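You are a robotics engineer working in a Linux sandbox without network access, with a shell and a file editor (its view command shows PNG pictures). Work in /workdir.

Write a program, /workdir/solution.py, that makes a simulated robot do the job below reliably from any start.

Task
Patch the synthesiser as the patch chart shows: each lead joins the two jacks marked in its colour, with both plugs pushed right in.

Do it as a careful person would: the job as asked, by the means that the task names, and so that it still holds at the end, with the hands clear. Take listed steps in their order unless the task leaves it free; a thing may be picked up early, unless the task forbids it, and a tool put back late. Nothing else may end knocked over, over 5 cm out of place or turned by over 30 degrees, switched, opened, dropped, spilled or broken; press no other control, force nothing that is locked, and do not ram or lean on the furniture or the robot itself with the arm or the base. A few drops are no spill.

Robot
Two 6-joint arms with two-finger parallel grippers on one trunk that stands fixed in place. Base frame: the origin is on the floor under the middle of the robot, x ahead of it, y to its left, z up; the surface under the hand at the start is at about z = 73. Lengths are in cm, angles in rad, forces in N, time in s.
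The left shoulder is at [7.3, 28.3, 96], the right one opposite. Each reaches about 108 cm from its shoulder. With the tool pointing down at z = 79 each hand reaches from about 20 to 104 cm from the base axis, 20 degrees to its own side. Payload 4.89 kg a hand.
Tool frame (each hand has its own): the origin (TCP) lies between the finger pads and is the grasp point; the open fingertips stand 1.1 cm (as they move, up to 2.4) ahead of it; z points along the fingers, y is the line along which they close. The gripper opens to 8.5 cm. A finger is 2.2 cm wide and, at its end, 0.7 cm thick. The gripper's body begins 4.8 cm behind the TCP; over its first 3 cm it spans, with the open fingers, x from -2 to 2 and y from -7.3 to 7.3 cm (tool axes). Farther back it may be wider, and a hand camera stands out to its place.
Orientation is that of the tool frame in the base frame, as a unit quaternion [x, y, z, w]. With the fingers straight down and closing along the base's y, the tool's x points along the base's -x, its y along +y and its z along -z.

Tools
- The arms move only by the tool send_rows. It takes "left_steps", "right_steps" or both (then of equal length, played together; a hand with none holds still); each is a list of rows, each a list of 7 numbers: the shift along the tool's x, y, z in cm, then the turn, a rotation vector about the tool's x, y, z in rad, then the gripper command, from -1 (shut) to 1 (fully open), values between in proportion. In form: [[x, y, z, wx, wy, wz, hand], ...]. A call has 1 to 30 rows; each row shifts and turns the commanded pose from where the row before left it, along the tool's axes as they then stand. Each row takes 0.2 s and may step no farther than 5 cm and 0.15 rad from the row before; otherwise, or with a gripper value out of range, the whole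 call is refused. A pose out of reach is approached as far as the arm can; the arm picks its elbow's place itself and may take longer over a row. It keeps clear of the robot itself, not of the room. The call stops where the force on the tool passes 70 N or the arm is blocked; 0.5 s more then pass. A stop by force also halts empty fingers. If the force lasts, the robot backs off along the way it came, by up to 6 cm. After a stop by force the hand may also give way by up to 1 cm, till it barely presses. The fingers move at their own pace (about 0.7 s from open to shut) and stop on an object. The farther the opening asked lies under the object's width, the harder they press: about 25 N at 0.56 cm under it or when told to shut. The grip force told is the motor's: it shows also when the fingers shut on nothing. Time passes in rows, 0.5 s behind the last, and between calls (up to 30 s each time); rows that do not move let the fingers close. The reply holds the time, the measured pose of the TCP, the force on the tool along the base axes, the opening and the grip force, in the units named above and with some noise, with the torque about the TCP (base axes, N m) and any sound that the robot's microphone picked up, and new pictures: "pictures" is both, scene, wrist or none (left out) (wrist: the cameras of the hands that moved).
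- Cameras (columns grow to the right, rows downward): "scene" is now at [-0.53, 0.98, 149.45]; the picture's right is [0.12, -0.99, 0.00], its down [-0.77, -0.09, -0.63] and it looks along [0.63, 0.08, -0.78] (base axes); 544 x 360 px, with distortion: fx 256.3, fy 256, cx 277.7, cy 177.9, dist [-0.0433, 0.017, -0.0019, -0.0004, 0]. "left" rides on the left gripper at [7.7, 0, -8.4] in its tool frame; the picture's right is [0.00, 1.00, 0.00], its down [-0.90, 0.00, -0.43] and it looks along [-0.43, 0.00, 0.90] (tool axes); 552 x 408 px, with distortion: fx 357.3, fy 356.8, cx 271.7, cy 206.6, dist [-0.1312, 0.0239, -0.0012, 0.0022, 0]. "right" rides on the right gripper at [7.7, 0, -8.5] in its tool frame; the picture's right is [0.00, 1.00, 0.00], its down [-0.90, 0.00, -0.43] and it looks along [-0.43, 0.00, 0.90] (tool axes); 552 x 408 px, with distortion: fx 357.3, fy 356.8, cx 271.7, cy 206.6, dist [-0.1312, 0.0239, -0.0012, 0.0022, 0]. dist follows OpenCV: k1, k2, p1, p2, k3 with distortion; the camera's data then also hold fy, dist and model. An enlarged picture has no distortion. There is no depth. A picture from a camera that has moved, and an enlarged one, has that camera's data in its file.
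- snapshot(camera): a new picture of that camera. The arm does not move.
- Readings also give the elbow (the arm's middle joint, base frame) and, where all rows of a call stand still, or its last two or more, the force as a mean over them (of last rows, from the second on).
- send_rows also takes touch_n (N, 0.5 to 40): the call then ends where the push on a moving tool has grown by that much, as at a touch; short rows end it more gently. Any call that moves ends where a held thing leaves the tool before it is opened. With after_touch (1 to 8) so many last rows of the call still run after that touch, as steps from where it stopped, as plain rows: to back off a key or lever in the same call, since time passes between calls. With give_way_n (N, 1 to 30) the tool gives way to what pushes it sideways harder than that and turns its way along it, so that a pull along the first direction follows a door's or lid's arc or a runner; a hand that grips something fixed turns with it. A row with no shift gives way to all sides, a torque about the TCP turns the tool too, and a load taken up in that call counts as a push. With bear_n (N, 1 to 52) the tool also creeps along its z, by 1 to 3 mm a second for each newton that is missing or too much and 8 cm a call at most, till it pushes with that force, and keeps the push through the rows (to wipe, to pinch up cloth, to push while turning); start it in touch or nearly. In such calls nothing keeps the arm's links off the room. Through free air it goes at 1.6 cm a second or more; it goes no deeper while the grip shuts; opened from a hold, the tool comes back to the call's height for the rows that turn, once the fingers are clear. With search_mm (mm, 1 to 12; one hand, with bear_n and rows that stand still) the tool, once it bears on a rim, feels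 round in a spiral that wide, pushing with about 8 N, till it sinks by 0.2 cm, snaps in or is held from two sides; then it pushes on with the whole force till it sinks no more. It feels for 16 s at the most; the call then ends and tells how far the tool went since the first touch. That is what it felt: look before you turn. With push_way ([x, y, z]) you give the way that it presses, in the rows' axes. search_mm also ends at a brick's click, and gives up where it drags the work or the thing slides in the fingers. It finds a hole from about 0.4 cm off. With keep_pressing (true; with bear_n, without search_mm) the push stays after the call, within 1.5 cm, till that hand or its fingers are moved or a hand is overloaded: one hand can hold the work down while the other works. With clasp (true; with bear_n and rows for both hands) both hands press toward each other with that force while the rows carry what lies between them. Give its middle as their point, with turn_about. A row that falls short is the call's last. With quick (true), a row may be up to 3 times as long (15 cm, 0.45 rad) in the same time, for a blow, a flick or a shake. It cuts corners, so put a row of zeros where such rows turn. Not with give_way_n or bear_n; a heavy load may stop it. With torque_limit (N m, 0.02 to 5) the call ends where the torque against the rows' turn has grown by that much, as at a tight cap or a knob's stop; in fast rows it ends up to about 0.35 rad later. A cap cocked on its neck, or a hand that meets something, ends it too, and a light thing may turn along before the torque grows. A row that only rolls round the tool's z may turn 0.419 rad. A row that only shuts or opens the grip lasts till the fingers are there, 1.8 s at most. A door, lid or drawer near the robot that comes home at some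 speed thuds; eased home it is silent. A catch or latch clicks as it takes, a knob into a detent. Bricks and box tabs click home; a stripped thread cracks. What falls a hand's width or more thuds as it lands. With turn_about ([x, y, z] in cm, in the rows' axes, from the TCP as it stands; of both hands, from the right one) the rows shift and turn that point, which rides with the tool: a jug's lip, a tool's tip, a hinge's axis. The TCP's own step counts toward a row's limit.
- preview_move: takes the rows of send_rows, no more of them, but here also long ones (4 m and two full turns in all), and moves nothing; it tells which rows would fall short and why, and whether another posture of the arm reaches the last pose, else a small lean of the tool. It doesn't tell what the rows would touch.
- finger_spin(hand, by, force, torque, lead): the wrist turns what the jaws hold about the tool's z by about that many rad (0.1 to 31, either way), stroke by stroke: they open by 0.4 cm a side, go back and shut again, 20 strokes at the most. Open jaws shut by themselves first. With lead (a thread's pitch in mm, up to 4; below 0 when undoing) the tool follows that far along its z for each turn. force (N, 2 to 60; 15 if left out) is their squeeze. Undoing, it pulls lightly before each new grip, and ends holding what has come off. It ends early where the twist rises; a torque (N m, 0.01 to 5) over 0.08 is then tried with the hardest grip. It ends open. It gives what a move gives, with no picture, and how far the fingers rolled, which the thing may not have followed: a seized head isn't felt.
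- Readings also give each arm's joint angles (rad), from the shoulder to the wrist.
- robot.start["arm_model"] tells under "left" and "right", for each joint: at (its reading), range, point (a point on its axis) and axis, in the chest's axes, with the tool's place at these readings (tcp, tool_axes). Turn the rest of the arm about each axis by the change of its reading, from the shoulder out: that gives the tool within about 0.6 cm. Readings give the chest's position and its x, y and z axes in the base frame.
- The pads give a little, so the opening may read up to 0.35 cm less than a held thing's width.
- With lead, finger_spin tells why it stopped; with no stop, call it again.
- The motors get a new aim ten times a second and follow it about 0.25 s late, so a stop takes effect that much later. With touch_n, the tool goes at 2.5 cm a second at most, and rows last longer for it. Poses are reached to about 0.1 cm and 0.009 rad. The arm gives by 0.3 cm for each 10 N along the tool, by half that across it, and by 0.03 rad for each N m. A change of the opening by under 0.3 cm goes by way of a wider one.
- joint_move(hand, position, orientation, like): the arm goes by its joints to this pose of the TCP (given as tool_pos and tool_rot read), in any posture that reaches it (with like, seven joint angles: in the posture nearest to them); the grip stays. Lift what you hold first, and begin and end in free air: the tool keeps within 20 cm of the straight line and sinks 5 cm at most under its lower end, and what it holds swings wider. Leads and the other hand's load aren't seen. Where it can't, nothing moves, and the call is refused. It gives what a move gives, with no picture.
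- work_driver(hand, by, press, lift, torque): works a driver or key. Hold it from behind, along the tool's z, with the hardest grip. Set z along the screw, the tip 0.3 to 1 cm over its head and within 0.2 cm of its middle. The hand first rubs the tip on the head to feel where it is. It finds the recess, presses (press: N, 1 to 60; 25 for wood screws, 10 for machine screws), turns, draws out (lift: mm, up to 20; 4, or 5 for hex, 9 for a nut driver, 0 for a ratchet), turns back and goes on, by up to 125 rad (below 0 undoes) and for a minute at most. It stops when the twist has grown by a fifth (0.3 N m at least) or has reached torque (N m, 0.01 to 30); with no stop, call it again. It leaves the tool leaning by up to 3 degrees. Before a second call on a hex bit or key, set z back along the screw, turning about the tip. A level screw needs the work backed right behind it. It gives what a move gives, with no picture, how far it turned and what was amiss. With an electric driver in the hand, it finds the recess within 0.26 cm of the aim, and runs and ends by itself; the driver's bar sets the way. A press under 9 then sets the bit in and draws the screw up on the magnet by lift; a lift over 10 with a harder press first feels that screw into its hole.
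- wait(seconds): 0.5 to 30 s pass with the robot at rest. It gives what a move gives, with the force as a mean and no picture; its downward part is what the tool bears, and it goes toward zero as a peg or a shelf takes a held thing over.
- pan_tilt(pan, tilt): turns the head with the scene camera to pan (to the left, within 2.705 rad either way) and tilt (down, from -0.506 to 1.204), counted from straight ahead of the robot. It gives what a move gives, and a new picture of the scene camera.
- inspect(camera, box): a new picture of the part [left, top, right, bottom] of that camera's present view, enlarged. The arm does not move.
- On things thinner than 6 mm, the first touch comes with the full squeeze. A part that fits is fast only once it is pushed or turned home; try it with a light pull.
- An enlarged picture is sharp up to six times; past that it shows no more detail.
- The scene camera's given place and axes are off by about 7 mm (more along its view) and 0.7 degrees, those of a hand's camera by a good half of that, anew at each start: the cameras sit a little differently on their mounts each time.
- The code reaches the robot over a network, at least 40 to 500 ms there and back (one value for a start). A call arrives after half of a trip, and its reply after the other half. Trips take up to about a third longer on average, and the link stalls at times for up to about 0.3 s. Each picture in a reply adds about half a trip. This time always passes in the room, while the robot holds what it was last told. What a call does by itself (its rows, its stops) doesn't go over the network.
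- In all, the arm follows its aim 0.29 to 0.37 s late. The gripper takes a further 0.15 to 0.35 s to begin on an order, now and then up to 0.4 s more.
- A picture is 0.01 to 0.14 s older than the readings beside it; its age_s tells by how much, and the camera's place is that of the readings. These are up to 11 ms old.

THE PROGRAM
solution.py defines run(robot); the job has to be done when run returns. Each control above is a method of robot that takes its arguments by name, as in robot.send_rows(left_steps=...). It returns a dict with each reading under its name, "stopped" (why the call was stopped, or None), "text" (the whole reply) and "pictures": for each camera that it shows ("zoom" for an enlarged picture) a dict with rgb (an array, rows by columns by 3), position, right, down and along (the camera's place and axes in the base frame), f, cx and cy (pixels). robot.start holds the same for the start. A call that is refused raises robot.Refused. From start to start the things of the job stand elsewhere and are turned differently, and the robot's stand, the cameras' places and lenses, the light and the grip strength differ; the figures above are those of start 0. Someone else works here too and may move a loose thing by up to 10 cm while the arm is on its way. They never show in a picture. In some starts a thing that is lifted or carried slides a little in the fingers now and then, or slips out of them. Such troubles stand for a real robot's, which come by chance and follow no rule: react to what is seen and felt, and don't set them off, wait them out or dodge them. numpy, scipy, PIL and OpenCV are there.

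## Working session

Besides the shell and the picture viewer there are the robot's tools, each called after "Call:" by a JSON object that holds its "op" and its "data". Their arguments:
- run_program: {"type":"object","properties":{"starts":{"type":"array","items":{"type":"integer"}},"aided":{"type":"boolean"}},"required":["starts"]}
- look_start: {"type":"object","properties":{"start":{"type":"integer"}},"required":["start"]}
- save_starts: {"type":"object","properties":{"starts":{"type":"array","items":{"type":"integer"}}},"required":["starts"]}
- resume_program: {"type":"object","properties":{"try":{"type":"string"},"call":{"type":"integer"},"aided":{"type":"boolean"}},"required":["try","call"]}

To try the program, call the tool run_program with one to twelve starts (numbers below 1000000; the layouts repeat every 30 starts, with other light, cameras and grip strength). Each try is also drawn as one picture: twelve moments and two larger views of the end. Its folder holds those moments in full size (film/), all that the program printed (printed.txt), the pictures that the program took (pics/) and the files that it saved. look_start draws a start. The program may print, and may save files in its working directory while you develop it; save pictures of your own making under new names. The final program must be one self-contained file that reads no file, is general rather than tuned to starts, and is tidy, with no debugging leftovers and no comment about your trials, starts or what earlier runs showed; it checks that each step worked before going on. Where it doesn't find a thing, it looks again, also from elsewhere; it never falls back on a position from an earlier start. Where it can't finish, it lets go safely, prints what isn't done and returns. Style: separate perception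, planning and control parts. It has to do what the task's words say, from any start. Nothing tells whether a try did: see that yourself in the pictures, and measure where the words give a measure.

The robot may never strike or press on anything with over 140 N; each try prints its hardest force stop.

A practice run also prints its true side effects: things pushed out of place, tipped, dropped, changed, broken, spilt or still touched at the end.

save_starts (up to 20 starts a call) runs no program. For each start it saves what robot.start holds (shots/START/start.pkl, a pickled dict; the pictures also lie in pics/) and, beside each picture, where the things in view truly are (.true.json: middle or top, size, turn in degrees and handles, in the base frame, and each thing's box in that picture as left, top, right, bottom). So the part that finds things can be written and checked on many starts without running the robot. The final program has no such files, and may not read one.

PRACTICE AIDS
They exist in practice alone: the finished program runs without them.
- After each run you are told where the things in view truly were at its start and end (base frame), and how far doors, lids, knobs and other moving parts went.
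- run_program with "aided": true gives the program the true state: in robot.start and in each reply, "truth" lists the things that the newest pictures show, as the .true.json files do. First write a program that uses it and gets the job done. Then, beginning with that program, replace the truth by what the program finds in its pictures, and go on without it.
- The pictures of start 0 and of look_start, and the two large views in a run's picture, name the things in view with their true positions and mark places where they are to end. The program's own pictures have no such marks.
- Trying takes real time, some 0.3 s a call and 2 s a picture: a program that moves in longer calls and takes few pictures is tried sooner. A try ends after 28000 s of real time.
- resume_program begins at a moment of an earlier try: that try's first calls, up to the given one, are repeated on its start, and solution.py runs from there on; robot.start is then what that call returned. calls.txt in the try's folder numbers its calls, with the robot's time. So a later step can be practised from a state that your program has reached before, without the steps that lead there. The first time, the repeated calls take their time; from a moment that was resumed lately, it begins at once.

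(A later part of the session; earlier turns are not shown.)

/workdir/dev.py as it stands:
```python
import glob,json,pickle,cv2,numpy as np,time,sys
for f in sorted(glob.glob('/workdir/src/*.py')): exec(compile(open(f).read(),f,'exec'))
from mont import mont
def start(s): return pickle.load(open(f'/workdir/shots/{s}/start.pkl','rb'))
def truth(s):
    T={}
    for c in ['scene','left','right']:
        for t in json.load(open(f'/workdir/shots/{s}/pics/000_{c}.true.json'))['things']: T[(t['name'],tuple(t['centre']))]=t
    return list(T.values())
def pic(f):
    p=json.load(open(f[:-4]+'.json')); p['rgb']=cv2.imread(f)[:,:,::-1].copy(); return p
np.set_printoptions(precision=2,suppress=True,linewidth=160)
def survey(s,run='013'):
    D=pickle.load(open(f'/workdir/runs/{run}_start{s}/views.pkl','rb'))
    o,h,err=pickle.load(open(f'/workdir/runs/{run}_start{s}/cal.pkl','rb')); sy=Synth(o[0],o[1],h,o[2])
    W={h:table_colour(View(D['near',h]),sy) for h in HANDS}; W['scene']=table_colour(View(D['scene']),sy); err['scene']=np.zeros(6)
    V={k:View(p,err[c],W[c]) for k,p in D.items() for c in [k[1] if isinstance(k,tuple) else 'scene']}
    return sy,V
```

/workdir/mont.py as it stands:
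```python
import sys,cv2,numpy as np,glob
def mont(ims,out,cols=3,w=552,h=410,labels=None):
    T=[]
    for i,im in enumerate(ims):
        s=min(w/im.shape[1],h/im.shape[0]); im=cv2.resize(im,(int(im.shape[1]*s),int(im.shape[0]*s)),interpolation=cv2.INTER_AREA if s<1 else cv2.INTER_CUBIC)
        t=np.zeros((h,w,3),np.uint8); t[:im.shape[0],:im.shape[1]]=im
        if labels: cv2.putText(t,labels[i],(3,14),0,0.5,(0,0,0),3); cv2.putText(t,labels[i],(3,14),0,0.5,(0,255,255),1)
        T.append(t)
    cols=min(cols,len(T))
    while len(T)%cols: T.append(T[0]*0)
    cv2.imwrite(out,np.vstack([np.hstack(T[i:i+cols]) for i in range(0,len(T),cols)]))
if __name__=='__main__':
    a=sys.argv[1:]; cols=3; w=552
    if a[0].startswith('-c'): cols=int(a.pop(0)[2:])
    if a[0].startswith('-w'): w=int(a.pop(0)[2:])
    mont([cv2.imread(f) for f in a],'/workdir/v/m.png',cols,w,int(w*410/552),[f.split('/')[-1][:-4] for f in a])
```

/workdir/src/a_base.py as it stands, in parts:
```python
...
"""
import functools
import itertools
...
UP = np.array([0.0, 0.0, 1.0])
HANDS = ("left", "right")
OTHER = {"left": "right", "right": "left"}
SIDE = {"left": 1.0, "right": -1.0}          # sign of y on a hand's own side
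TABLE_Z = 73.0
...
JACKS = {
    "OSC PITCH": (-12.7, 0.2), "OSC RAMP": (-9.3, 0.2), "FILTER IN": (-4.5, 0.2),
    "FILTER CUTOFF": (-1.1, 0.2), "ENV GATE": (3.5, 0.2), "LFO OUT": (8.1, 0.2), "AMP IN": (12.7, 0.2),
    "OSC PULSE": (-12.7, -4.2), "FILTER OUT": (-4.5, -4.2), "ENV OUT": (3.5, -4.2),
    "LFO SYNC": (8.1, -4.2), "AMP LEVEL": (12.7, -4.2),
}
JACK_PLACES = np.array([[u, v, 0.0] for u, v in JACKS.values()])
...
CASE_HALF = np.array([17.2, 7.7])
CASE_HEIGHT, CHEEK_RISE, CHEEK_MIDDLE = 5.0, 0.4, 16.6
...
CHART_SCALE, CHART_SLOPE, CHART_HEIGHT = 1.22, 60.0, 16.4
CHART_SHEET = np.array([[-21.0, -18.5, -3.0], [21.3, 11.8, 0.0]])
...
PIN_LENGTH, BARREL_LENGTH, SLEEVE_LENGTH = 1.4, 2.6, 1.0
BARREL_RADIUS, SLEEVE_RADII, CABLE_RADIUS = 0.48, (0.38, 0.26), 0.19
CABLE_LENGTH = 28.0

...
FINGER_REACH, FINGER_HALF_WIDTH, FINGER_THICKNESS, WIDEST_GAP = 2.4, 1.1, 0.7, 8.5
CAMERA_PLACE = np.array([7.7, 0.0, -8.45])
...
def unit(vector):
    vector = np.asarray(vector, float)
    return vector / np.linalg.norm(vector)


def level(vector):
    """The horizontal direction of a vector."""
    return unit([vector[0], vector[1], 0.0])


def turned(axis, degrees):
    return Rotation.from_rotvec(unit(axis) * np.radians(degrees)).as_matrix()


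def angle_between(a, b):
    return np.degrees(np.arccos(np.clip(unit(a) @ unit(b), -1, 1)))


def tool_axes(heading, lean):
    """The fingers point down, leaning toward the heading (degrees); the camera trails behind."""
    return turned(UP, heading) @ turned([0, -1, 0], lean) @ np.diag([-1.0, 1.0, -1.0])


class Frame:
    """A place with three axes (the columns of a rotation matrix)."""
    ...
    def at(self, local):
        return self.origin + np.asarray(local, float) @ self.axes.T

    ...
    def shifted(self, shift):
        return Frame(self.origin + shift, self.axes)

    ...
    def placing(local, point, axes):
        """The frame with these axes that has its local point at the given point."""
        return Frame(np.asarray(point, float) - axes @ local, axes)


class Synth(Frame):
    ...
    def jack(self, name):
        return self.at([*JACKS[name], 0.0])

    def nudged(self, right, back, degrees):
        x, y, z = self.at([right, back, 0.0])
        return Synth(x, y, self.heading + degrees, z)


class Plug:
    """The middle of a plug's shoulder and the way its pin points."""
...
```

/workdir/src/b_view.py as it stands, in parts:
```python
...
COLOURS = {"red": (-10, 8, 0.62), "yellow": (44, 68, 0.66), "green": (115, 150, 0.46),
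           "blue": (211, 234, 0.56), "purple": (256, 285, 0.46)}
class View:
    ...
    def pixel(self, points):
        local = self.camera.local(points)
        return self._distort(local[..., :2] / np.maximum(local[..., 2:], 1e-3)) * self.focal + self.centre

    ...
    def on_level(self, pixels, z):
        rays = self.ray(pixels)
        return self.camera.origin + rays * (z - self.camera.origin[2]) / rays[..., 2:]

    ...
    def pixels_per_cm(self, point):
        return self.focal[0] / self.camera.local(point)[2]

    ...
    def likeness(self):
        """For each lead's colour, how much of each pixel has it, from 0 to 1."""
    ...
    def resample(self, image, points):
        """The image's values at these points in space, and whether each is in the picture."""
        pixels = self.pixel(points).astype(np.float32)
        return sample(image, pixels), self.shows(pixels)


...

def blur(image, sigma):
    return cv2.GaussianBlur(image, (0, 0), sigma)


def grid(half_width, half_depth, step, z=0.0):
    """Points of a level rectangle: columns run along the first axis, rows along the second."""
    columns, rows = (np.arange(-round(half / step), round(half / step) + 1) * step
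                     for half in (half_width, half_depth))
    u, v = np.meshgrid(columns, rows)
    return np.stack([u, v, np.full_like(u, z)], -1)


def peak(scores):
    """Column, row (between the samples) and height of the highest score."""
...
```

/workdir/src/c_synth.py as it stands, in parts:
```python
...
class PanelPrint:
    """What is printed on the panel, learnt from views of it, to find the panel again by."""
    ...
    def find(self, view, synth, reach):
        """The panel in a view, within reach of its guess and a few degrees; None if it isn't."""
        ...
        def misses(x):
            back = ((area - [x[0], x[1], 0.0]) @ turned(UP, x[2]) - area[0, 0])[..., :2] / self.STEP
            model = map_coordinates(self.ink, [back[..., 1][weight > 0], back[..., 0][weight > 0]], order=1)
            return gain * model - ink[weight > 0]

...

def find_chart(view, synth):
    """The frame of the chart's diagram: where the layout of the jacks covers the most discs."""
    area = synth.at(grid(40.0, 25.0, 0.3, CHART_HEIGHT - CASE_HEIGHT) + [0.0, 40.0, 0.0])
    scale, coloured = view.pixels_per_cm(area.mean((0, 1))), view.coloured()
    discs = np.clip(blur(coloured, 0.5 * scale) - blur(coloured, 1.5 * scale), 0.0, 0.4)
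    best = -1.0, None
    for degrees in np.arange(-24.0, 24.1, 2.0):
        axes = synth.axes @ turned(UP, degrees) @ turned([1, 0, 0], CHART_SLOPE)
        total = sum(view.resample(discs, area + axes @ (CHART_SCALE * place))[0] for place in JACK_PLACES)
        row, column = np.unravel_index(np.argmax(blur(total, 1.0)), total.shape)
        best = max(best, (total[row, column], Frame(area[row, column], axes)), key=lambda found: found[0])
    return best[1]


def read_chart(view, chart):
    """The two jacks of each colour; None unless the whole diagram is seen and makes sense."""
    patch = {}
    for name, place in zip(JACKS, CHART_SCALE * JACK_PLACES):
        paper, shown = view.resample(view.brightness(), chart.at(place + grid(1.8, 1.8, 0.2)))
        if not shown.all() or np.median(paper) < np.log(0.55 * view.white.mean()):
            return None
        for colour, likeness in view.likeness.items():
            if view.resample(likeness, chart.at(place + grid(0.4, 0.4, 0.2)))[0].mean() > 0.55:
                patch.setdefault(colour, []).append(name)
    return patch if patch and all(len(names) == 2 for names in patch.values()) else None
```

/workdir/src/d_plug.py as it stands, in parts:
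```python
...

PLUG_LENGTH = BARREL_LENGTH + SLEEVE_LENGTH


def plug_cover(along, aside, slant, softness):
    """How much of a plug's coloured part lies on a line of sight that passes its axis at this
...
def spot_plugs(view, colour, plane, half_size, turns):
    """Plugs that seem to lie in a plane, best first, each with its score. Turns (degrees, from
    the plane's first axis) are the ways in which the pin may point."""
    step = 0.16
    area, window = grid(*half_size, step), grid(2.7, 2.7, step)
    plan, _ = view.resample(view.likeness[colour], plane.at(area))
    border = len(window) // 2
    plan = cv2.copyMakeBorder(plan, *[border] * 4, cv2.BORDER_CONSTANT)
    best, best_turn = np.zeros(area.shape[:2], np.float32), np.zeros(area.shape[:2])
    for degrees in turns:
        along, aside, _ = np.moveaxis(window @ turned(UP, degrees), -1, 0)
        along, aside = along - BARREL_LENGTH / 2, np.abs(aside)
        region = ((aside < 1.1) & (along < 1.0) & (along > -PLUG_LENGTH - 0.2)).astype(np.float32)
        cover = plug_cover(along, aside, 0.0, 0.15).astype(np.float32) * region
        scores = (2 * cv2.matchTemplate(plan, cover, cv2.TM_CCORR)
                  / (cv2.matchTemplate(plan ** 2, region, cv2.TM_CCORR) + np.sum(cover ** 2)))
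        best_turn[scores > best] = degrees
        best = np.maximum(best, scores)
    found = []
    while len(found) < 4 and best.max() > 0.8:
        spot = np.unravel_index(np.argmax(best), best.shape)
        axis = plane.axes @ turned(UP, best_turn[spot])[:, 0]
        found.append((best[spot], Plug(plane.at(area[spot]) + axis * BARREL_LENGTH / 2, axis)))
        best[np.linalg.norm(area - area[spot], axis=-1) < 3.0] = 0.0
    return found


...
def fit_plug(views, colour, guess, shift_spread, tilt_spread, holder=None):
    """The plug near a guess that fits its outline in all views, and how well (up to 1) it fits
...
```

```bash
cd /workdir && python3 - <<'E'
s=open('src/c_synth.py').read()
old=s[s.index('def find_chart'):s.index('def read_chart')]
s=s.replace(old,'''def find_chart(view, synth):
    """The frame of the chart's diagram: where the layout of the jacks covers the most discs."""
    step = 0.3
    area = grid(55.0, 30.0, step, CHART_HEIGHT - CASE_HEIGHT) + [0.0, 40.0, 0.0]
    scale, coloured = view.pixels_per_cm(synth.at(area.mean((0, 1)))), view.coloured()
    discs = np.clip(blur(coloured, 0.5 * scale) - blur(coloured, 1.5 * scale), 0.0, 0.4)
    slope = turned([1, 0, 0], CHART_SLOPE)
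    marks = CHART_SCALE * JACK_PLACES @ slope.T
    plans = {z: np.multiply(*view.resample(discs, synth.at(area + z * UP))) for z in set(marks[:, 2])}
    best = -1.0, None
    for degrees in np.arange(-24.0, 24.1, 2.0):
        total = sum(shifted(plans[z], shift[:2] / step) for shift, z in zip(marks @ turned(UP, degrees).T, marks[:, 2]))
        place, score = peak(blur(total, 1.0))
        if score > best[0]:
            best = score, Frame(synth.at(area[0, 0] + [*(place * step), 0.0]), synth.axes @ turned(UP, degrees) @ slope)
    return best[1]


''')
s=s.replace('''[back[..., 1][weight > 0], back[..., 0][weight > 0]], order=1)''','''back[weight > 0].T[::-1], output=float, order=1)''')
open('src/c_synth.py','w').write(s)
s=open('src/b_view.py').read()
s=s.replace('''def blur(''','''def shifted(image, shift):
    """The image's values so many columns and rows farther on."""
    return cv2.warpAffine(image, np.float32([[1, 0, -shift[0]], [0, 1, -shift[1]]]), image.shape[::-1])


def blur(''')
open('src/b_view.py','w').write(s)
s=open('src/d_plug.py').read()
s=s.replace('''    plan, _ = view.resample(view.likeness[colour], plane.at(area))
    border = len(window) // 2
    plan = cv2.copyMakeBorder(plan, *[border] * 4, cv2.BORDER_CONSTANT)''','''    plan = np.multiply(*view.resample(view.likeness[colour], plane.at(area)))
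    plan = cv2.copyMakeBorder(plan, *[len(window) // 2] * 4, cv2.BORDER_CONSTANT)''')
s=s.replace('best.max() > 0.8:','best.max() > 0.86:')
s=s.replace('''PLUG_LENGTH = BARREL_LENGTH + SLEEVE_LENGTH


''','')
s+='''

def lying_plugs(view, colour, middle, half_size, chart):
    """The plugs of a colour that lie level around a point, at about its height."""
    found = []
    for _, guess in spot_plugs(view, colour, Frame(middle, np.eye(3)), half_size, range(0, 360, 10)):
        plug, agreement = fit_plug([view], colour, guess, [1.0, 1.0, 0.05], [0.3, 0.3, 0.03])
        if agreement > 0.95 and not on_chart(view, plug.middle, chart):
            found.append(plug)
    return found


def on_chart(view, point, chart):
    """Whether the chart's sheet is what the view shows on the way to this point."""
    eye, point = chart.local(view.camera.origin), chart.local(point)
    crossing = eye + (point - eye) * eye[2] / (eye[2] - point[2])
    return point[2] < 0 and np.all((crossing[:2] > CHART_SHEET[0, :2] + 1.5) & (crossing[:2] < CHART_SHEET[1, :2]))


def hanging_plug(view, colour, near, reach):
    """The plug that hangs pin down within reach of a point, its distance judged by its size."""
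    sight = near - view.camera.origin
    ahead = unit(sight)
    aside = unit(np.cross(UP, ahead))
    axes = np.column_stack([np.cross(aside, ahead), aside, ahead])
    found = []
    for ratio in np.exp(np.linspace(-0.3, 0.3, 5) * min(reach / 10, 1.0)):
        plane = Frame(view.camera.origin + ratio * sight, axes)
        found += spot_plugs(view, colour, plane, (reach + 2.0, reach + 2.0), range(120, 241, 10))
    return max(found, key=lambda spot: spot[0])[1] if found else None


def crossing_point(first_eye, first_point, second_eye, second_point):
    """Where the second line of sight passes nearest to the first."""
    ways = np.column_stack([first_eye - first_point, second_point - second_eye])
    return second_eye + ways[:, 1] * np.linalg.lstsq(ways, first_eye - second_eye, rcond=None)[0][1]


def entries_under(view, colour, synth):
    """Points (in the panel's frame) where a lead goes out of sight at the synthesiser."""
    corners = [[u * CASE_HALF[0], v * CASE_HALF[1], z] for u in (-1, 1) for v in (-1, 1)
               for z in (-CASE_HEIGHT, 0.0)]
    outside = np.ones(view.rgb.shape[:2], np.uint8)
    cv2.fillConvexPoly(outside, cv2.convexHull(np.round(16 * view.pixel(synth.at(corners))).astype(np.int32)), 0,
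                       shift=4)
    distance = cv2.distanceTransform(outside, cv2.DIST_L2, 5) / view.pixels_per_cm(synth.origin)
    rows, columns = np.nonzero((distance > 0) & (distance < 0.55) & (view.likeness[colour] > 0.45))
    return synth.local(view.on_level(np.column_stack([columns, rows]), TABLE_Z)) if len(rows) >= 3 else []
'''
open('src/d_plug.py','w').write(s)
s=open('src/a_base.py').read()
s=s.replace('''BARREL_RADIUS, SLEEVE''','''PLUG_LENGTH = BARREL_LENGTH + SLEEVE_LENGTH
BARREL_RADIUS, SLEEVE''')
s=s.replace('''CABLE_LENGTH = 28.0''','''CABLE_LENGTH, CABLE_BEND = 28.0, 3.0         # the plug's weight bends the cable over about this length''')
s=s.replace('''def angle_between''','''def turn_onto(start, goal):
    """The smallest rotation that takes one direction to another."""
    return Rotation.align_vectors([goal], [start])[0].as_matrix()


def angle_between''')
open('src/a_base.py','w').write(s)
E
python3 -c "import scipy,numpy,cv2,sys; print(scipy.__version__,numpy.__version__,cv2.__version__,sys.version)"
cat > src/g_plan.py <<'E'


# ======================================================================================
# Planning
# ======================================================================================

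# A plug is held upright with the tool leaning by 45 degrees; these are in the tool's frame.
FORWARD, PIN_WAY = unit([-1.0, 0.0, 1.0]), unit([1.0, 0.0, 1.0])
FINGER_CORNERS = np.array([[-FINGER_HALF_WIDTH, 0.0, FINGER_REACH], [FINGER_HALF_WIDTH, 0.0, FINGER_REACH]])
UPRIGHT = Plug(FINGER_CORNERS[0] - 1.15 * FORWARD + 2.15 * PIN_WAY, PIN_WAY)

NEAR_LIFT, FAR_LIFT = 3.2, 8.0       # how high the end by the lead, or else the other end, is raised


def plan_order(patch):
    """The leads in turn, each as its colour and its (hand, jack) pairs in turn. A hand comes from
    the front, so jacks of the back row go before the front ones near them."""
    def ends(colour):
        pairs = zip(HANDS, sorted(patch[colour], key=JACKS.get))
        return sorted(pairs, key=lambda pair: -JACKS[pair[1]][1])

    def cost(colours):
        places = [np.array(JACKS[jack]) for colour in colours for _, jack in ends(colour)]
        blocking = sum(max(6.0 - abs(later[0] - earlier[0]), 0.0)
                       for earlier, later in itertools.combinations(places, 2) if earlier[1] < later[1])
        return round(blocking, 3), [abs(places[i][0] - places[i + 1][0]) for i in range(0, len(places), 2)]

    return [(colour, ends(colour)) for colour in min(itertools.permutations(patch), key=cost)]


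def inward(synth, hand, degrees):
    """The heading that is turned so far from the panel's toward the other hand's side."""
    return synth.heading - SIDE[hand] * degrees


def on_side(synth, hand, out, back, up):
    """A point so far out from the panel's middle on a hand's side."""
    return synth.at([-SIDE[hand] * out, back, up])


def backed(pose, distance):
    """The pose drawn back along the fingers."""
    return pose.shifted(-distance * pose.axes[:, 2])


def raised(pose, z):
    return pose.shifted(max(z - pose.origin[2], 0.0) * UP)


def holding(in_hand, plug, heading):
    """The tool's pose that has a plug, held in this way, at the given place."""
    axes = tool_axes(heading, 45.0)
    return Frame.placing(in_hand.shoulder, plug.shoulder, turn_onto(axes @ in_hand.axis, plug.axis) @ axes)


def standing(point, height=0.0):
    """A plug upright over a point, with its shoulder so high."""
    return Plug(point + height * UP, -UP)


def is_upright(in_hand):
    """Whether a plug held in this way can be pushed home, firmly and with the fingers clear."""
    proud = np.min((in_hand.shoulder - FINGER_CORNERS) @ in_hand.axis)
    depth = (FINGER_CORNERS[0] - in_hand.along(-1.8)) @ FORWARD
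    return angle_between(in_hand.axis, PIN_WAY) < 18 and -0.4 < proud < 1.7 and 0.35 < depth < 2.2


def overview_pose(synth, hand, out=21.0, back=-13.0):
    """High over a hand's own end of the synthesiser, seeing the leads there."""
    return Frame.placing(CAMERA_PLACE, on_side(synth, hand, out, back, 37.0), tool_axes(synth.heading, -8.0))


def panel_pose(synth, hand, out, back, up, degrees):
    """Looking at the panel aslant."""
    return Frame.placing(UPRIGHT.tip, on_side(synth, hand, out, back, up), tool_axes(inward(synth, hand, degrees), 35.0))


def watching_pose(synth, hand, jack):
    """Seeing from the side what the other hand holds over a jack, within the lead's reach."""
    point = synth.jack(jack) + synth.axes @ [-SIDE[hand] * 11.0, -4.5, 15.0]
    return Frame.placing(UPRIGHT.tip, point, tool_axes(inward(synth, hand, 68.0), 35.0))


def hanging_spot(synth, hand):
    """Where loose plugs are taken: over the table beside this hand's end of the synthesiser."""
    return on_side(synth, hand, 24.0, -4.0, 12.0)


def hanging_pose(synth, hand, in_hand, spot):
    """The pose in which a hand holds one plug so that the other hangs at the spot."""
    axes = tool_axes(inward(synth, hand, 45.0), 30.0)
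    way_out = -axes @ in_hand.axis
    half = np.radians(angle_between(way_out, -UP)) / 2
    drop = CABLE_LENGTH + PLUG_LENGTH - BARREL_LENGTH / 2 - 2 * CABLE_BEND * (1 - np.cos(half))
    sleeve_end = spot + drop * UP - 2 * CABLE_BEND * np.sin(half) * level(way_out)
    return Frame.placing(in_hand.along(-PLUG_LENGTH), sleeve_end, axes)


def facing(plug, heading, back, up=0.0):
    """The pose that takes a plug upright, drawn back from it and raised."""
    pose = holding(UPRIGHT, plug, heading)
    return pose.shifted(up * UP - back * pose.axes @ FORWARD)


def cheek_pose(synth, hand, lift=0.0):
    """Gripping the cheek on a hand's side, with that end raised and the other on the table."""
    grip = Frame(on_side(synth, hand, CHEEK_MIDDLE, 3.5, FINGER_REACH), tool_axes(synth.heading, 0.0))
    hinge = on_side(synth, hand, -CASE_HALF[0], 0.0, -CASE_HEIGHT)
    tilt = turned(SIDE[hand] * synth.axes[:, 1], np.degrees(lift / (CASE_HALF[0] + CHEEK_MIDDLE)))
    return Frame(hinge + tilt @ (grip.origin - hinge), tilt @ grip.axes)


def hand_balls(pose, opening):
    """Middles and radii of balls that make up a hand, from the fingertips to the wrist."""
    pad = opening / 2
    finger = [(0.7, pad + 0.35, 2.0, 0.45), (-0.7, pad + 0.35, 2.0, 0.45), (0.55, pad + 0.55, 0.4, 0.75),
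              (-0.55, pad + 0.55, 0.4, 0.75), (0.0, pad + 1.0, -1.9, 1.35), (0.0, pad + 2.1, -4.2, 1.9),
              (0.0, 4.4, -6.6, 2.1)]
    balls = np.array([(x, side * y, z, radius) for x, y, z, radius in finger for side in (-1, 1)]
                     + [(0.0, 0.0, z, 4.2) for z in (-9.5, -13.0, -17.0)]
                     + [(0.0, 0.0, -24.0, 6.0), (*CAMERA_PLACE, 2.9)])
    return pose.at(balls[:, :3]), balls[:, 3]


class Surroundings:
    """What a hand that goes down to the table has to keep clear of."""

    def __init__(self, synth, chart, patched, lifter=None, lift=0.0):
        top = CHEEK_RISE + min(lift, NEAR_LIFT)
        self.boxes = [(synth, [*-CASE_HALF, -CASE_HEIGHT], [*CASE_HALF, top]),
                      (synth, [-12.0, 3.7, 0.0], [13.6, 5.5, top + 1.2]), (chart, *CHART_SHEET)]
        if patched:
            self.boxes.append((synth, [-13.5, -5.5, 0.0], [13.5, 2.0, 13.0]))
        self.balls = None
        if lifter:
            pose = cheek_pose(synth, lifter)
            middles, radii = hand_balls(pose, 2.4)
            self.balls = np.vstack([middles, pose.at([10.0, 0.0, -24.0])]), np.r_[radii, 6.0] + 3.0

    def clearance(self, pose, opening):
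        middles, radii = hand_balls(pose, opening)
        gaps = [middles[-1, 2] - radii[-1] - TABLE_Z]
        for frame, low, high in self.boxes:
            local = frame.local(middles)
            gaps.append(np.min(np.linalg.norm(local - np.clip(local, low, high), axis=1) - radii))
        if self.balls:
            distances = np.linalg.norm(middles[:, None] - self.balls[0], axis=-1)
            gaps.append(np.min(distances - radii[:, None] - self.balls[1]))
        return min(gaps)


@dataclasses.dataclass
class Grasp:
    """A way to pick up a lying plug; the lifter, if any, then raises its end of the synthesiser."""
    hand: str
    plug: Plug
    pose: Frame
    opening: float
    lifter: str
    lift: float
    cost: float


def lying_grasp_pose(plug, heading, lean, offset):
    """The pose with the pads around the barrel and their lowest corner on what it lies on."""
    x = 0.85 * FINGER_HALF_WIDTH * lean / 45.0
    slope = np.radians(abs(lean))
    z = FINGER_REACH - (BARREL_RADIUS - (FINGER_HALF_WIDTH - abs(x)) * np.sin(slope)) / np.cos(slope)
    return Frame.placing([x, 0.0, z], plug.middle + offset * plug.axis, tool_axes(heading, lean))


def plan_grasps(plug, hand, surroundings, clutter, failures, lifter=None, lift=0.0):
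    """Ways for a hand to pick up a plug without touching other things. Clutter tells how much of
    some points on the table other leads or cloth cover; failures are grasps that did not work."""
    grasps = []
    along = np.degrees(np.arctan2(plug.axis[1], plug.axis[0]))
    headings = [heading for heading in (along - 180, along, along + 180) if abs(heading) < 110]
    for heading, lean, offset, opening in itertools.product(headings, (0, 15, 25, 35, -15, -30), (0.0, 0.6, -0.6),
                                                            (2.4, 1.7)):
        pose = lying_grasp_pose(plug, heading, lean, offset)
        clearance = surroundings.clearance(pose, opening)
        if clearance < 0.15:
            continue
        swept = Frame(plug.middle + offset * plug.axis, turned(UP, heading)).at(grid(1.3, opening / 2 + 0.9, 0.1))
        repeats = sum(1.0 / (1.0 + np.linalg.norm(pose.at(CAMERA_PLACE) - failed.pose.at(CAMERA_PLACE)))
                      for failed in failures)
        cost = (8.0 * clutter(swept) - min(clearance, 1.5) + 0.008 * abs(lean) + 0.3 * abs(offset) - 0.2 * opening
                + 0.03 * np.linalg.norm(backed(pose, 24.0).origin[:2] - [0.0, SIDE[hand] * 30.0])
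                + 0.25 * lift + 2.0 * repeats)
        grasps.append(Grasp(hand, plug, pose, opening, lifter, lift, cost))
    return grasps


def plan_roles(synth, plug, entries):
    """Who may pick up a plug, and who then raises the synthesiser how high, given the points where
    the lead goes under it: (picker, lifter, lift)."""
    outward = np.mean(entries, 0)[0] if len(entries) else synth.local(plug.middle)[0]
    own = "right" if outward > 0 else "left"
    if not len(entries):
        return [(own, None, 0.0)]
    roles = [(OTHER[own], own, NEAR_LIFT)] if synth.local(plug.middle)[1] < 0 else []
    if np.abs(entries[:, 0]).max() < CASE_HALF[0] - 3.0:
        roles.append((own, OTHER[own], FAR_LIFT))
    return roles


def drawing_pose(synth, grasp):
    """Where the picker has drawn the whole lead out from under the raised synthesiser."""
    u, v, _ = synth.local(grasp.plug.middle)
    return Frame(synth.at([0.35 * u, np.copysign(15.0, v), 35.0]), grasp.pose.axes)
E
sed -i 's/^import functools/import dataclasses\nimport functools/' src/a_base.py
cat > t8.py <<'E'
from dev import *
for s in [1,4,11,14]:
    sy,V=survey(s)
    t=time.time(); ch=find_chart(V['chart'],sy); print(s,sy.local(ch.origin),read_chart(V['chart'],ch) is not None,round(time.time()-t,2))
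    P=PanelPrint([V['front',h] for h in HANDS],sy)
    for k in [('near','left'),('side','right')]:
        t=time.time(); f=P.find(V[k],sy.nudged(0.8,-0.6,1.3),2.0); print('  ',k,(sy.local(f.origin)*10,round(f.heading-sy.heading,2)),round(time.time()-t,2))
    for c in COLOURS:
        h='left' if c in('red','yellow') else 'right'; v=V['near',h]; t=time.time()
        ps=lying_plugs(v,c,on_side(sy,h,22,4,-4.5),(36,30),ch); en=entries_under(v,c,sy)
        G=[]
        for p in ps:
            for hand,lifter,lift in plan_roles(sy,p,en):
                G+=plan_grasps(p,hand,Surroundings(sy,ch,True,lifter,lift),lambda q:v.resample(v.coloured(c),q)[0].mean(),[],lifter,lift)
        print('  ',c,[sy.local(p.middle)[:2].round(0) for p in ps],'under',len(en),len(en) and (en[:,0].min().round(1),en[:,0].max().round(1)),round(time.time()-t,2))
        if G:
            g=min(G,key=lambda g:g.cost); print('       ',g.hand,g.lifter,g.lift,sy.local(g.pose.origin),'z',g.pose.axes[:,2],g.opening,round(g.cost,2),len(G))
        else: print('       NO GRASP')
print(plan_order(read_chart(V['chart'],ch)))
E
python3 t8.py
```

```text
1.16.1 2.3.5 4.12.0 3.13.15 (main, Aug  5 2026, 12:25:43) [GCC 15.3.0]
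1 [12.97 42.44 11.4 ] True 0.37
   ('near', 'left') (array([-0.25,  0.2 ,  0.  ]), np.float64(0.3)) 0.5
   ('side', 'right') (array([0.14, 0.09, 0.  ]), np.float64(0.3)) 0.48
   red [array([-26.,  -2.]), array([-22.,  30.])] under 0 0 0.53
        left None 0.0 [-25.86  -2.38  -2.38] z [ 0.57 -0.01 -0.82] 2.4 -0.47 72
   yellow [array([-22.,   2.])] under 0 0 0.37
        left None 0.0 [-21.97   1.52  -2.38] z [ 0.57 -0.06 -0.82] 1.7 0.73 19
   green [array([15., -9.]), array([ 44., -13.])] under 76 (np.float64(15.3), np.float64(17.7)) 0.45
        left right 3.2 [ 44.36 -13.46  -2.58] z [ 0.  0. -1.] 1.7 2.56 36
   blue [array([22., 26.])] under 33 (np.float64(9.6), np.float64(11.6)) 0.35
        right left 8.0 [21.63 25.68 -2.38] z [ 0.54 -0.19 -0.82] 2.4 2.57 36
   purple [array([28., -9.]), array([27., 24.])] under 0 0 0.46
        right None 0.0 [28.35 -9.25 -2.38] z [ 0.57  0.09 -0.82] 2.4 -0.52 72
4 [12.99 37.3  11.4 ] False 0.28
   ('near', 'left') (array([0.04, 0.42, 0.  ]), np.float64(0.3)) 0.48
   ('side', 'right') (array([0.17, 0.23, 0.  ]), np.float64(0.3)) 0.53
   red [array([-26.,  -4.]), array([-17.,  27.])] under 0 0 0.48
        left None 0.0 [-25.93  -4.5   -2.38] z [ 0.57 -0.09 -0.82] 2.4 0.15 66
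   yellow [array([-13., -13.]), array([-13.,  19.])] under 39 (np.float64(-13.2), np.float64(-12.7)) 0.47
        right left 3.2 [-12.88 -13.68  -2.38] z [ 0.57  0.08 -0.82] 2.4 1.04 56
   green [array([ 19., -20.]), array([19., 12.])] under 0 0 0.52
        right None 0.0 [ 18.61 -21.07  -2.38] z [ 0.57  0.05 -0.82] 2.4 -0.24 60
   blue [array([  6., -18.]), array([14., 13.])] under 36 (np.float64(7.9), np.float64(13.4)) 0.55
        left right 3.2 [  6.25 -18.74  -2.38] z [ 0.57 -0.07 -0.82] 2.4 0.98 66
   purple [array([ 29., -18.]), array([28., 15.])] under 0 0 0.49
        right None 0.0 [ 28.95 -18.23  -2.38] z [ 0.57  0.08 -0.82] 2.4 -0.13 72
11 [ 5.5  35.41 11.4 ] True 0.37
   ('near', 'left') (array([-0.17,  0.06,  0.  ]), np.float64(-0.0)) 0.66
   ('side', 'right') (array([0.31, 0.07, 0.  ]), np.float64(0.3)) 0.53
   red [array([-15., -12.]), array([-14.,  21.])] under 22 (np.float64(-15.2), np.float64(-14.6)) 0.37
        right left 3.2 [-15.14 -12.2   -2.34] z [ 0.42  0.03 -0.91] 2.4 1.1 12
   yellow [array([ -7., -14.]), array([-8., 19.])] under 26 (np.float64(-7.5), np.float64(-6.7)) 0.47
        right left 3.2 [ -6.89 -14.47  -2.38] z [ 0.57  0.07 -0.82] 2.4 0.84 62
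   green [array([27., 14.]), array([ 25., -18.])] under 0 0 0.49
        right None 0.0 [ 24.81 -18.42  -2.38] z [ 0.57  0.02 -0.82] 2.4 -0.57 72
   blue [array([ 20., -13.]), array([20., 19.])] under 0 0 0.44
        right None 0.0 [ 19.75 -13.51  -2.38] z [ 0.57  0.04 -0.82] 2.4 -0.35 62
   purple [array([ 27., -10.]), array([31., 22.])] under 0 0 0.44
        right None 0.0 [ 26.43 -10.64  -2.38] z [ 0.57 -0.02 -0.82] 2.4 0.3 70
14 [ 4.98 40.   11.4 ] True 0.33
   ('near', 'left') (array([0.14, 0.43, 0.  ]), np.float64(0.3)) 0.46
   ('side', 'right') (array([-0.01,  0.25,  0.  ]), np.float64(-0.01)) 0.61
   red [array([-26.,   8.])] under 0 0 0.36
        left None 0.0 [-26.51   7.58  -2.38] z [ 0.57 -0.06 -0.82] 2.4 -0.13 36
   yellow [array([-22.,  -5.]), array([-19.,  28.])] under 0 0 0.45
        left None 0.0 [-19.17  26.92  -2.38] z [ 0.57  0.02 -0.82] 2.4 0.46 57
   green [array([21., 18.]), array([ 22., -14.])] under 0 0 0.47
        right None 0.0 [ 21.71 -14.53  -2.38] z [ 0.57  0.07 -0.82] 2.4 -0.62 72
   blue [array([19., -5.]), array([28., 26.])] under 11 (np.float64(17.6), np.float64(17.7)) 0.38
       NO GRASP
   purple [array([28.,  2.])] under 0 0 0.39
        right None 0.0 [28.39  1.45 -2.38] z [ 0.57  0.03 -0.82] 2.4 -0.08 36
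[('red', [('left', 'OSC RAMP'), ('right', 'FILTER IN')]), ('green', [('left', 'OSC PITCH'), ('right', 'LFO OUT')]), ('purple', [('right', 'ENV GATE'), ('left', 'OSC PULSE')]), ('blue', [('left', 'FILTER CUTOFF'), ('right', 'ENV OUT')]), ('yellow', [('right', 'AMP IN'), ('left', 'FILTER OUT')])]
```

```bash
cd /workdir && python3 - <<'E'
s=open('src/c_synth.py').read()
s=s.replace('output=float, order=1)','output=float, order=1, mode="nearest")')
open('src/c_synth.py','w').write(s)
s=open('src/d_plug.py').read()
old=s[s.index('def entries_under'):]
s=s.replace(old,'''def entries_under(view, colour, synth):
    """Points (in the panel's frame) where a lead goes out of sight at the synthesiser. There are
    none if it keeps away from it, or is seen unbroken from end to end."""
    area = grid(55.0, 45.0, 0.15, CABLE_RADIUS - CASE_HEIGHT)
    lead = np.multiply(*view.resample(view.likeness[colour], synth.at(area))) > 0.4
    corners = np.array([[u * CASE_HALF[0], v * CASE_HALF[1], z] for u in (-1, 1) for v in (-1, 1)
                        for z in (-CASE_HEIGHT, 0.0)])
    shadow = synth.local(view.on_level(view.pixel(synth.at(corners)), TABLE_Z + CABLE_RADIUS))
    outside = np.ones(lead.shape, np.uint8)
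    cv2.fillConvexPoly(outside, cv2.convexHull(np.round((shadow - area[0, 0])[:, :2] / 0.15).astype(np.int32)), 0)
    lead &= outside > 0
    touching = lead & (cv2.distanceTransform(outside, cv2.DIST_L2, 5) * 0.15 < 0.55)
    _, pieces = cv2.connectedComponents(cv2.dilate(lead.astype(np.uint8), np.ones((5, 5), np.uint8)))
    for piece in np.unique(pieces[touching]):
        if 2 * cv2.minEnclosingCircle(area[lead & (pieces == piece), :2].astype(np.float32))[1] > CABLE_LENGTH + 3.0:
            return area[:0, 0]
    return area[touching] if touching.sum() >= 3 else area[:0, 0]
''')
open('src/d_plug.py','w').write(s)
s=open('src/g_plan.py').read()
s=s.replace('''        cost = (8.0 * clutter(swept) - min(clearance, 1.5) + 0.008 * abs(lean) + 0.3 * abs(offset) - 0.2 * opening
                + 0.03 * np.linalg.norm(backed(pose, 24.0).origin[:2] - [0.0, SIDE[hand] * 30.0])
                + 0.25 * lift + 2.0 * repeats)''','''        reach = np.linalg.norm(backed(pose, 24.0).origin[:2] - [7.0, SIDE[hand] * 30.0])
        cost = (8.0 * clutter(swept) - min(clearance, 1.5) + 0.012 * abs(lean) + 0.3 * abs(offset) - 0.2 * opening
                + 0.08 * max(reach - 65.0, 0.0, 32.0 - reach) + 0.25 * lift + 2.0 * repeats)''')
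open('src/g_plan.py','w').write(s)
E
python3 t8.py
```

```text
1 [12.97 42.44 11.4 ] True 0.37
   ('near', 'left') (array([-0.26,  0.08,  0.  ]), np.float64(0.0)) 0.65
   ('side', 'right') (array([0.15, 0.14, 0.  ]), np.float64(-0.06)) 0.59
   red [array([-26.,  -2.]), array([-22.,  30.])] under 0 0 0.74
        left None 0.0 [-25.78  -1.79  -2.58] z [ 0.  0. -1.] 2.4 -1.94 72
   yellow [array([-22.,   2.])] under 0 0 0.48
        left None 0.0 [-21.9    1.86  -2.38] z [ 0.26 -0.02 -0.97] 1.7 -0.64 19
   green [array([15., -9.]), array([ 44., -13.])] under 50 (np.float64(15.0), np.float64(17.7)) 0.59
        left right 3.2 [ 44.18 -13.29  -2.38] z [-0.15 -0.21 -0.97] 1.7 1.67 36
   blue [array([22., 26.])] under 23 (np.float64(9.9), np.float64(11.5)) 0.65
        right left 8.0 [21.63 25.68 -2.38] z [ 0.54 -0.19 -0.82] 2.4 0.7 36
   purple [array([28., -9.]), array([27., 24.])] under 0 0 0.82
        right None 0.0 [28.32 -8.66 -2.58] z [ 0.  0. -1.] 2.4 -1.97 72
4 [12.99 37.3  11.4 ] False 0.27
   ('near', 'left') (array([0.07, 0.15, 0.  ]), np.float64(-0.05)) 0.51
   ('side', 'right') (array([0.3 , 0.05, 0.  ]), np.float64(-0.02)) 0.52
   red [array([-26.,  -4.]), array([-17.,  27.])] under 0 0 0.59
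        left None 0.0 [-25.77  -3.93  -2.58] z [ 0.  0. -1.] 2.4 -1.77 66
   yellow [array([-13., -13.]), array([-13.,  19.])] under 18 (np.float64(-13.2), np.float64(-12.8)) 0.59
        right left 3.2 [-12.89 -13.52  -2.34] z [ 0.42  0.06 -0.91] 2.4 -0.87 56
   green [array([ 19., -20.]), array([19., 12.])] under 0 0 0.56
        right None 0.0 [ 18.63 -20.48  -2.58] z [ 0.  0. -1.] 2.4 -1.97 60
   blue [array([  6., -18.]), array([14., 13.])] under 18 (np.float64(8.0), np.float64(13.4)) 0.63
        left right 3.2 [  6.34 -18.4   -2.38] z [ 0.26 -0.03 -0.97] 2.4 -0.97 66
   purple [array([ 29., -18.]), array([28., 15.])] under 0 0 0.56
        right None 0.0 [ 28.94 -17.64  -2.58] z [ 0.  0. -1.] 2.4 -1.97 72
11 [ 5.5  35.41 11.4 ] True 0.33
   ('near', 'left') (array([-0.17,  0.06,  0.  ]), np.float64(-0.0)) 0.54
   ('side', 'right') (array([0.39, 0.04, 0.  ]), np.float64(-0.06)) 0.54
   red [array([-15., -12.]), array([-14.,  21.])] under 18 (np.float64(-15.3), np.float64(-14.7)) 0.5
        right left 3.2 [-15.14 -12.2   -2.34] z [ 0.42  0.03 -0.91] 2.4 -0.78 12
   yellow [array([ -7., -14.]), array([-8., 19.])] under 19 (np.float64(-7.5), np.float64(-6.8)) 0.61
        right left 3.2 [ -6.9  -14.12  -2.38] z [ 0.26  0.03 -0.97] 2.4 -0.93 62
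   green [array([27., 14.]), array([ 25., -18.])] under 0 0 0.69
        right None 0.0 [ 24.84 -17.83  -2.58] z [ 0.  0. -1.] 2.4 -1.94 72
   blue [array([ 20., -13.]), array([20., 19.])] under 0 0 0.64
        right None 0.0 [ 19.76 -12.92  -2.58] z [ 0.  0. -1.] 2.4 -1.91 62
   purple [array([ 27., -10.]), array([31., 22.])] under 0 0 0.64
        right None 0.0 [ 26.51 -10.05  -2.58] z [ 0.  0. -1.] 2.4 -1.29 70
14 [ 4.98 40.   11.4 ] True 0.33
   ('near', 'left') (array([0.17, 0.34, 0.  ]), np.float64(0.07)) 0.6
   ('side', 'right') (array([-0.01,  0.25,  0.  ]), np.float64(-0.01)) 0.61
   red [array([-26.,   8.])] under 0 0 0.52
        left None 0.0 [-26.37   8.16  -2.58] z [ 0.  0. -1.] 2.4 -1.93 36
   yellow [array([-22.,  -5.]), array([-19.,  28.])] under 0 0 0.62
        left None 0.0 [-19.17  26.92  -2.38] z [ 0.57  0.02 -0.82] 2.4 -1.55 57
   green [array([21., 18.]), array([ 22., -14.])] under 0 0 0.59
        right None 0.0 [ 21.72 -13.93  -2.58] z [ 0.  0. -1.] 2.4 -1.93 72
   blue [array([19., -5.]), array([28., 26.])] under 0 0 0.53
        right None 0.0 [27.56 25.4  -2.38] z [ 0.57 -0.03 -0.82] 2.4 -1.24 30
   purple [array([28.,  2.])] under 0 0 0.45
        right None 0.0 [28.43  2.05 -2.58] z [ 0.  0. -1.] 2.4 -1.91 36
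[('red', [('left', 'OSC RAMP'), ('right', 'FILTER IN')]), ('green', [('left', 'OSC PITCH'), ('right', 'LFO OUT')]), ('purple', [('right', 'ENV GATE'), ('left', 'OSC PULSE')]), ('blue', [('left', 'FILTER CUTOFF'), ('right', 'ENV OUT')]), ('yellow', [('right', 'AMP IN'), ('left', 'FILTER OUT')])]
```

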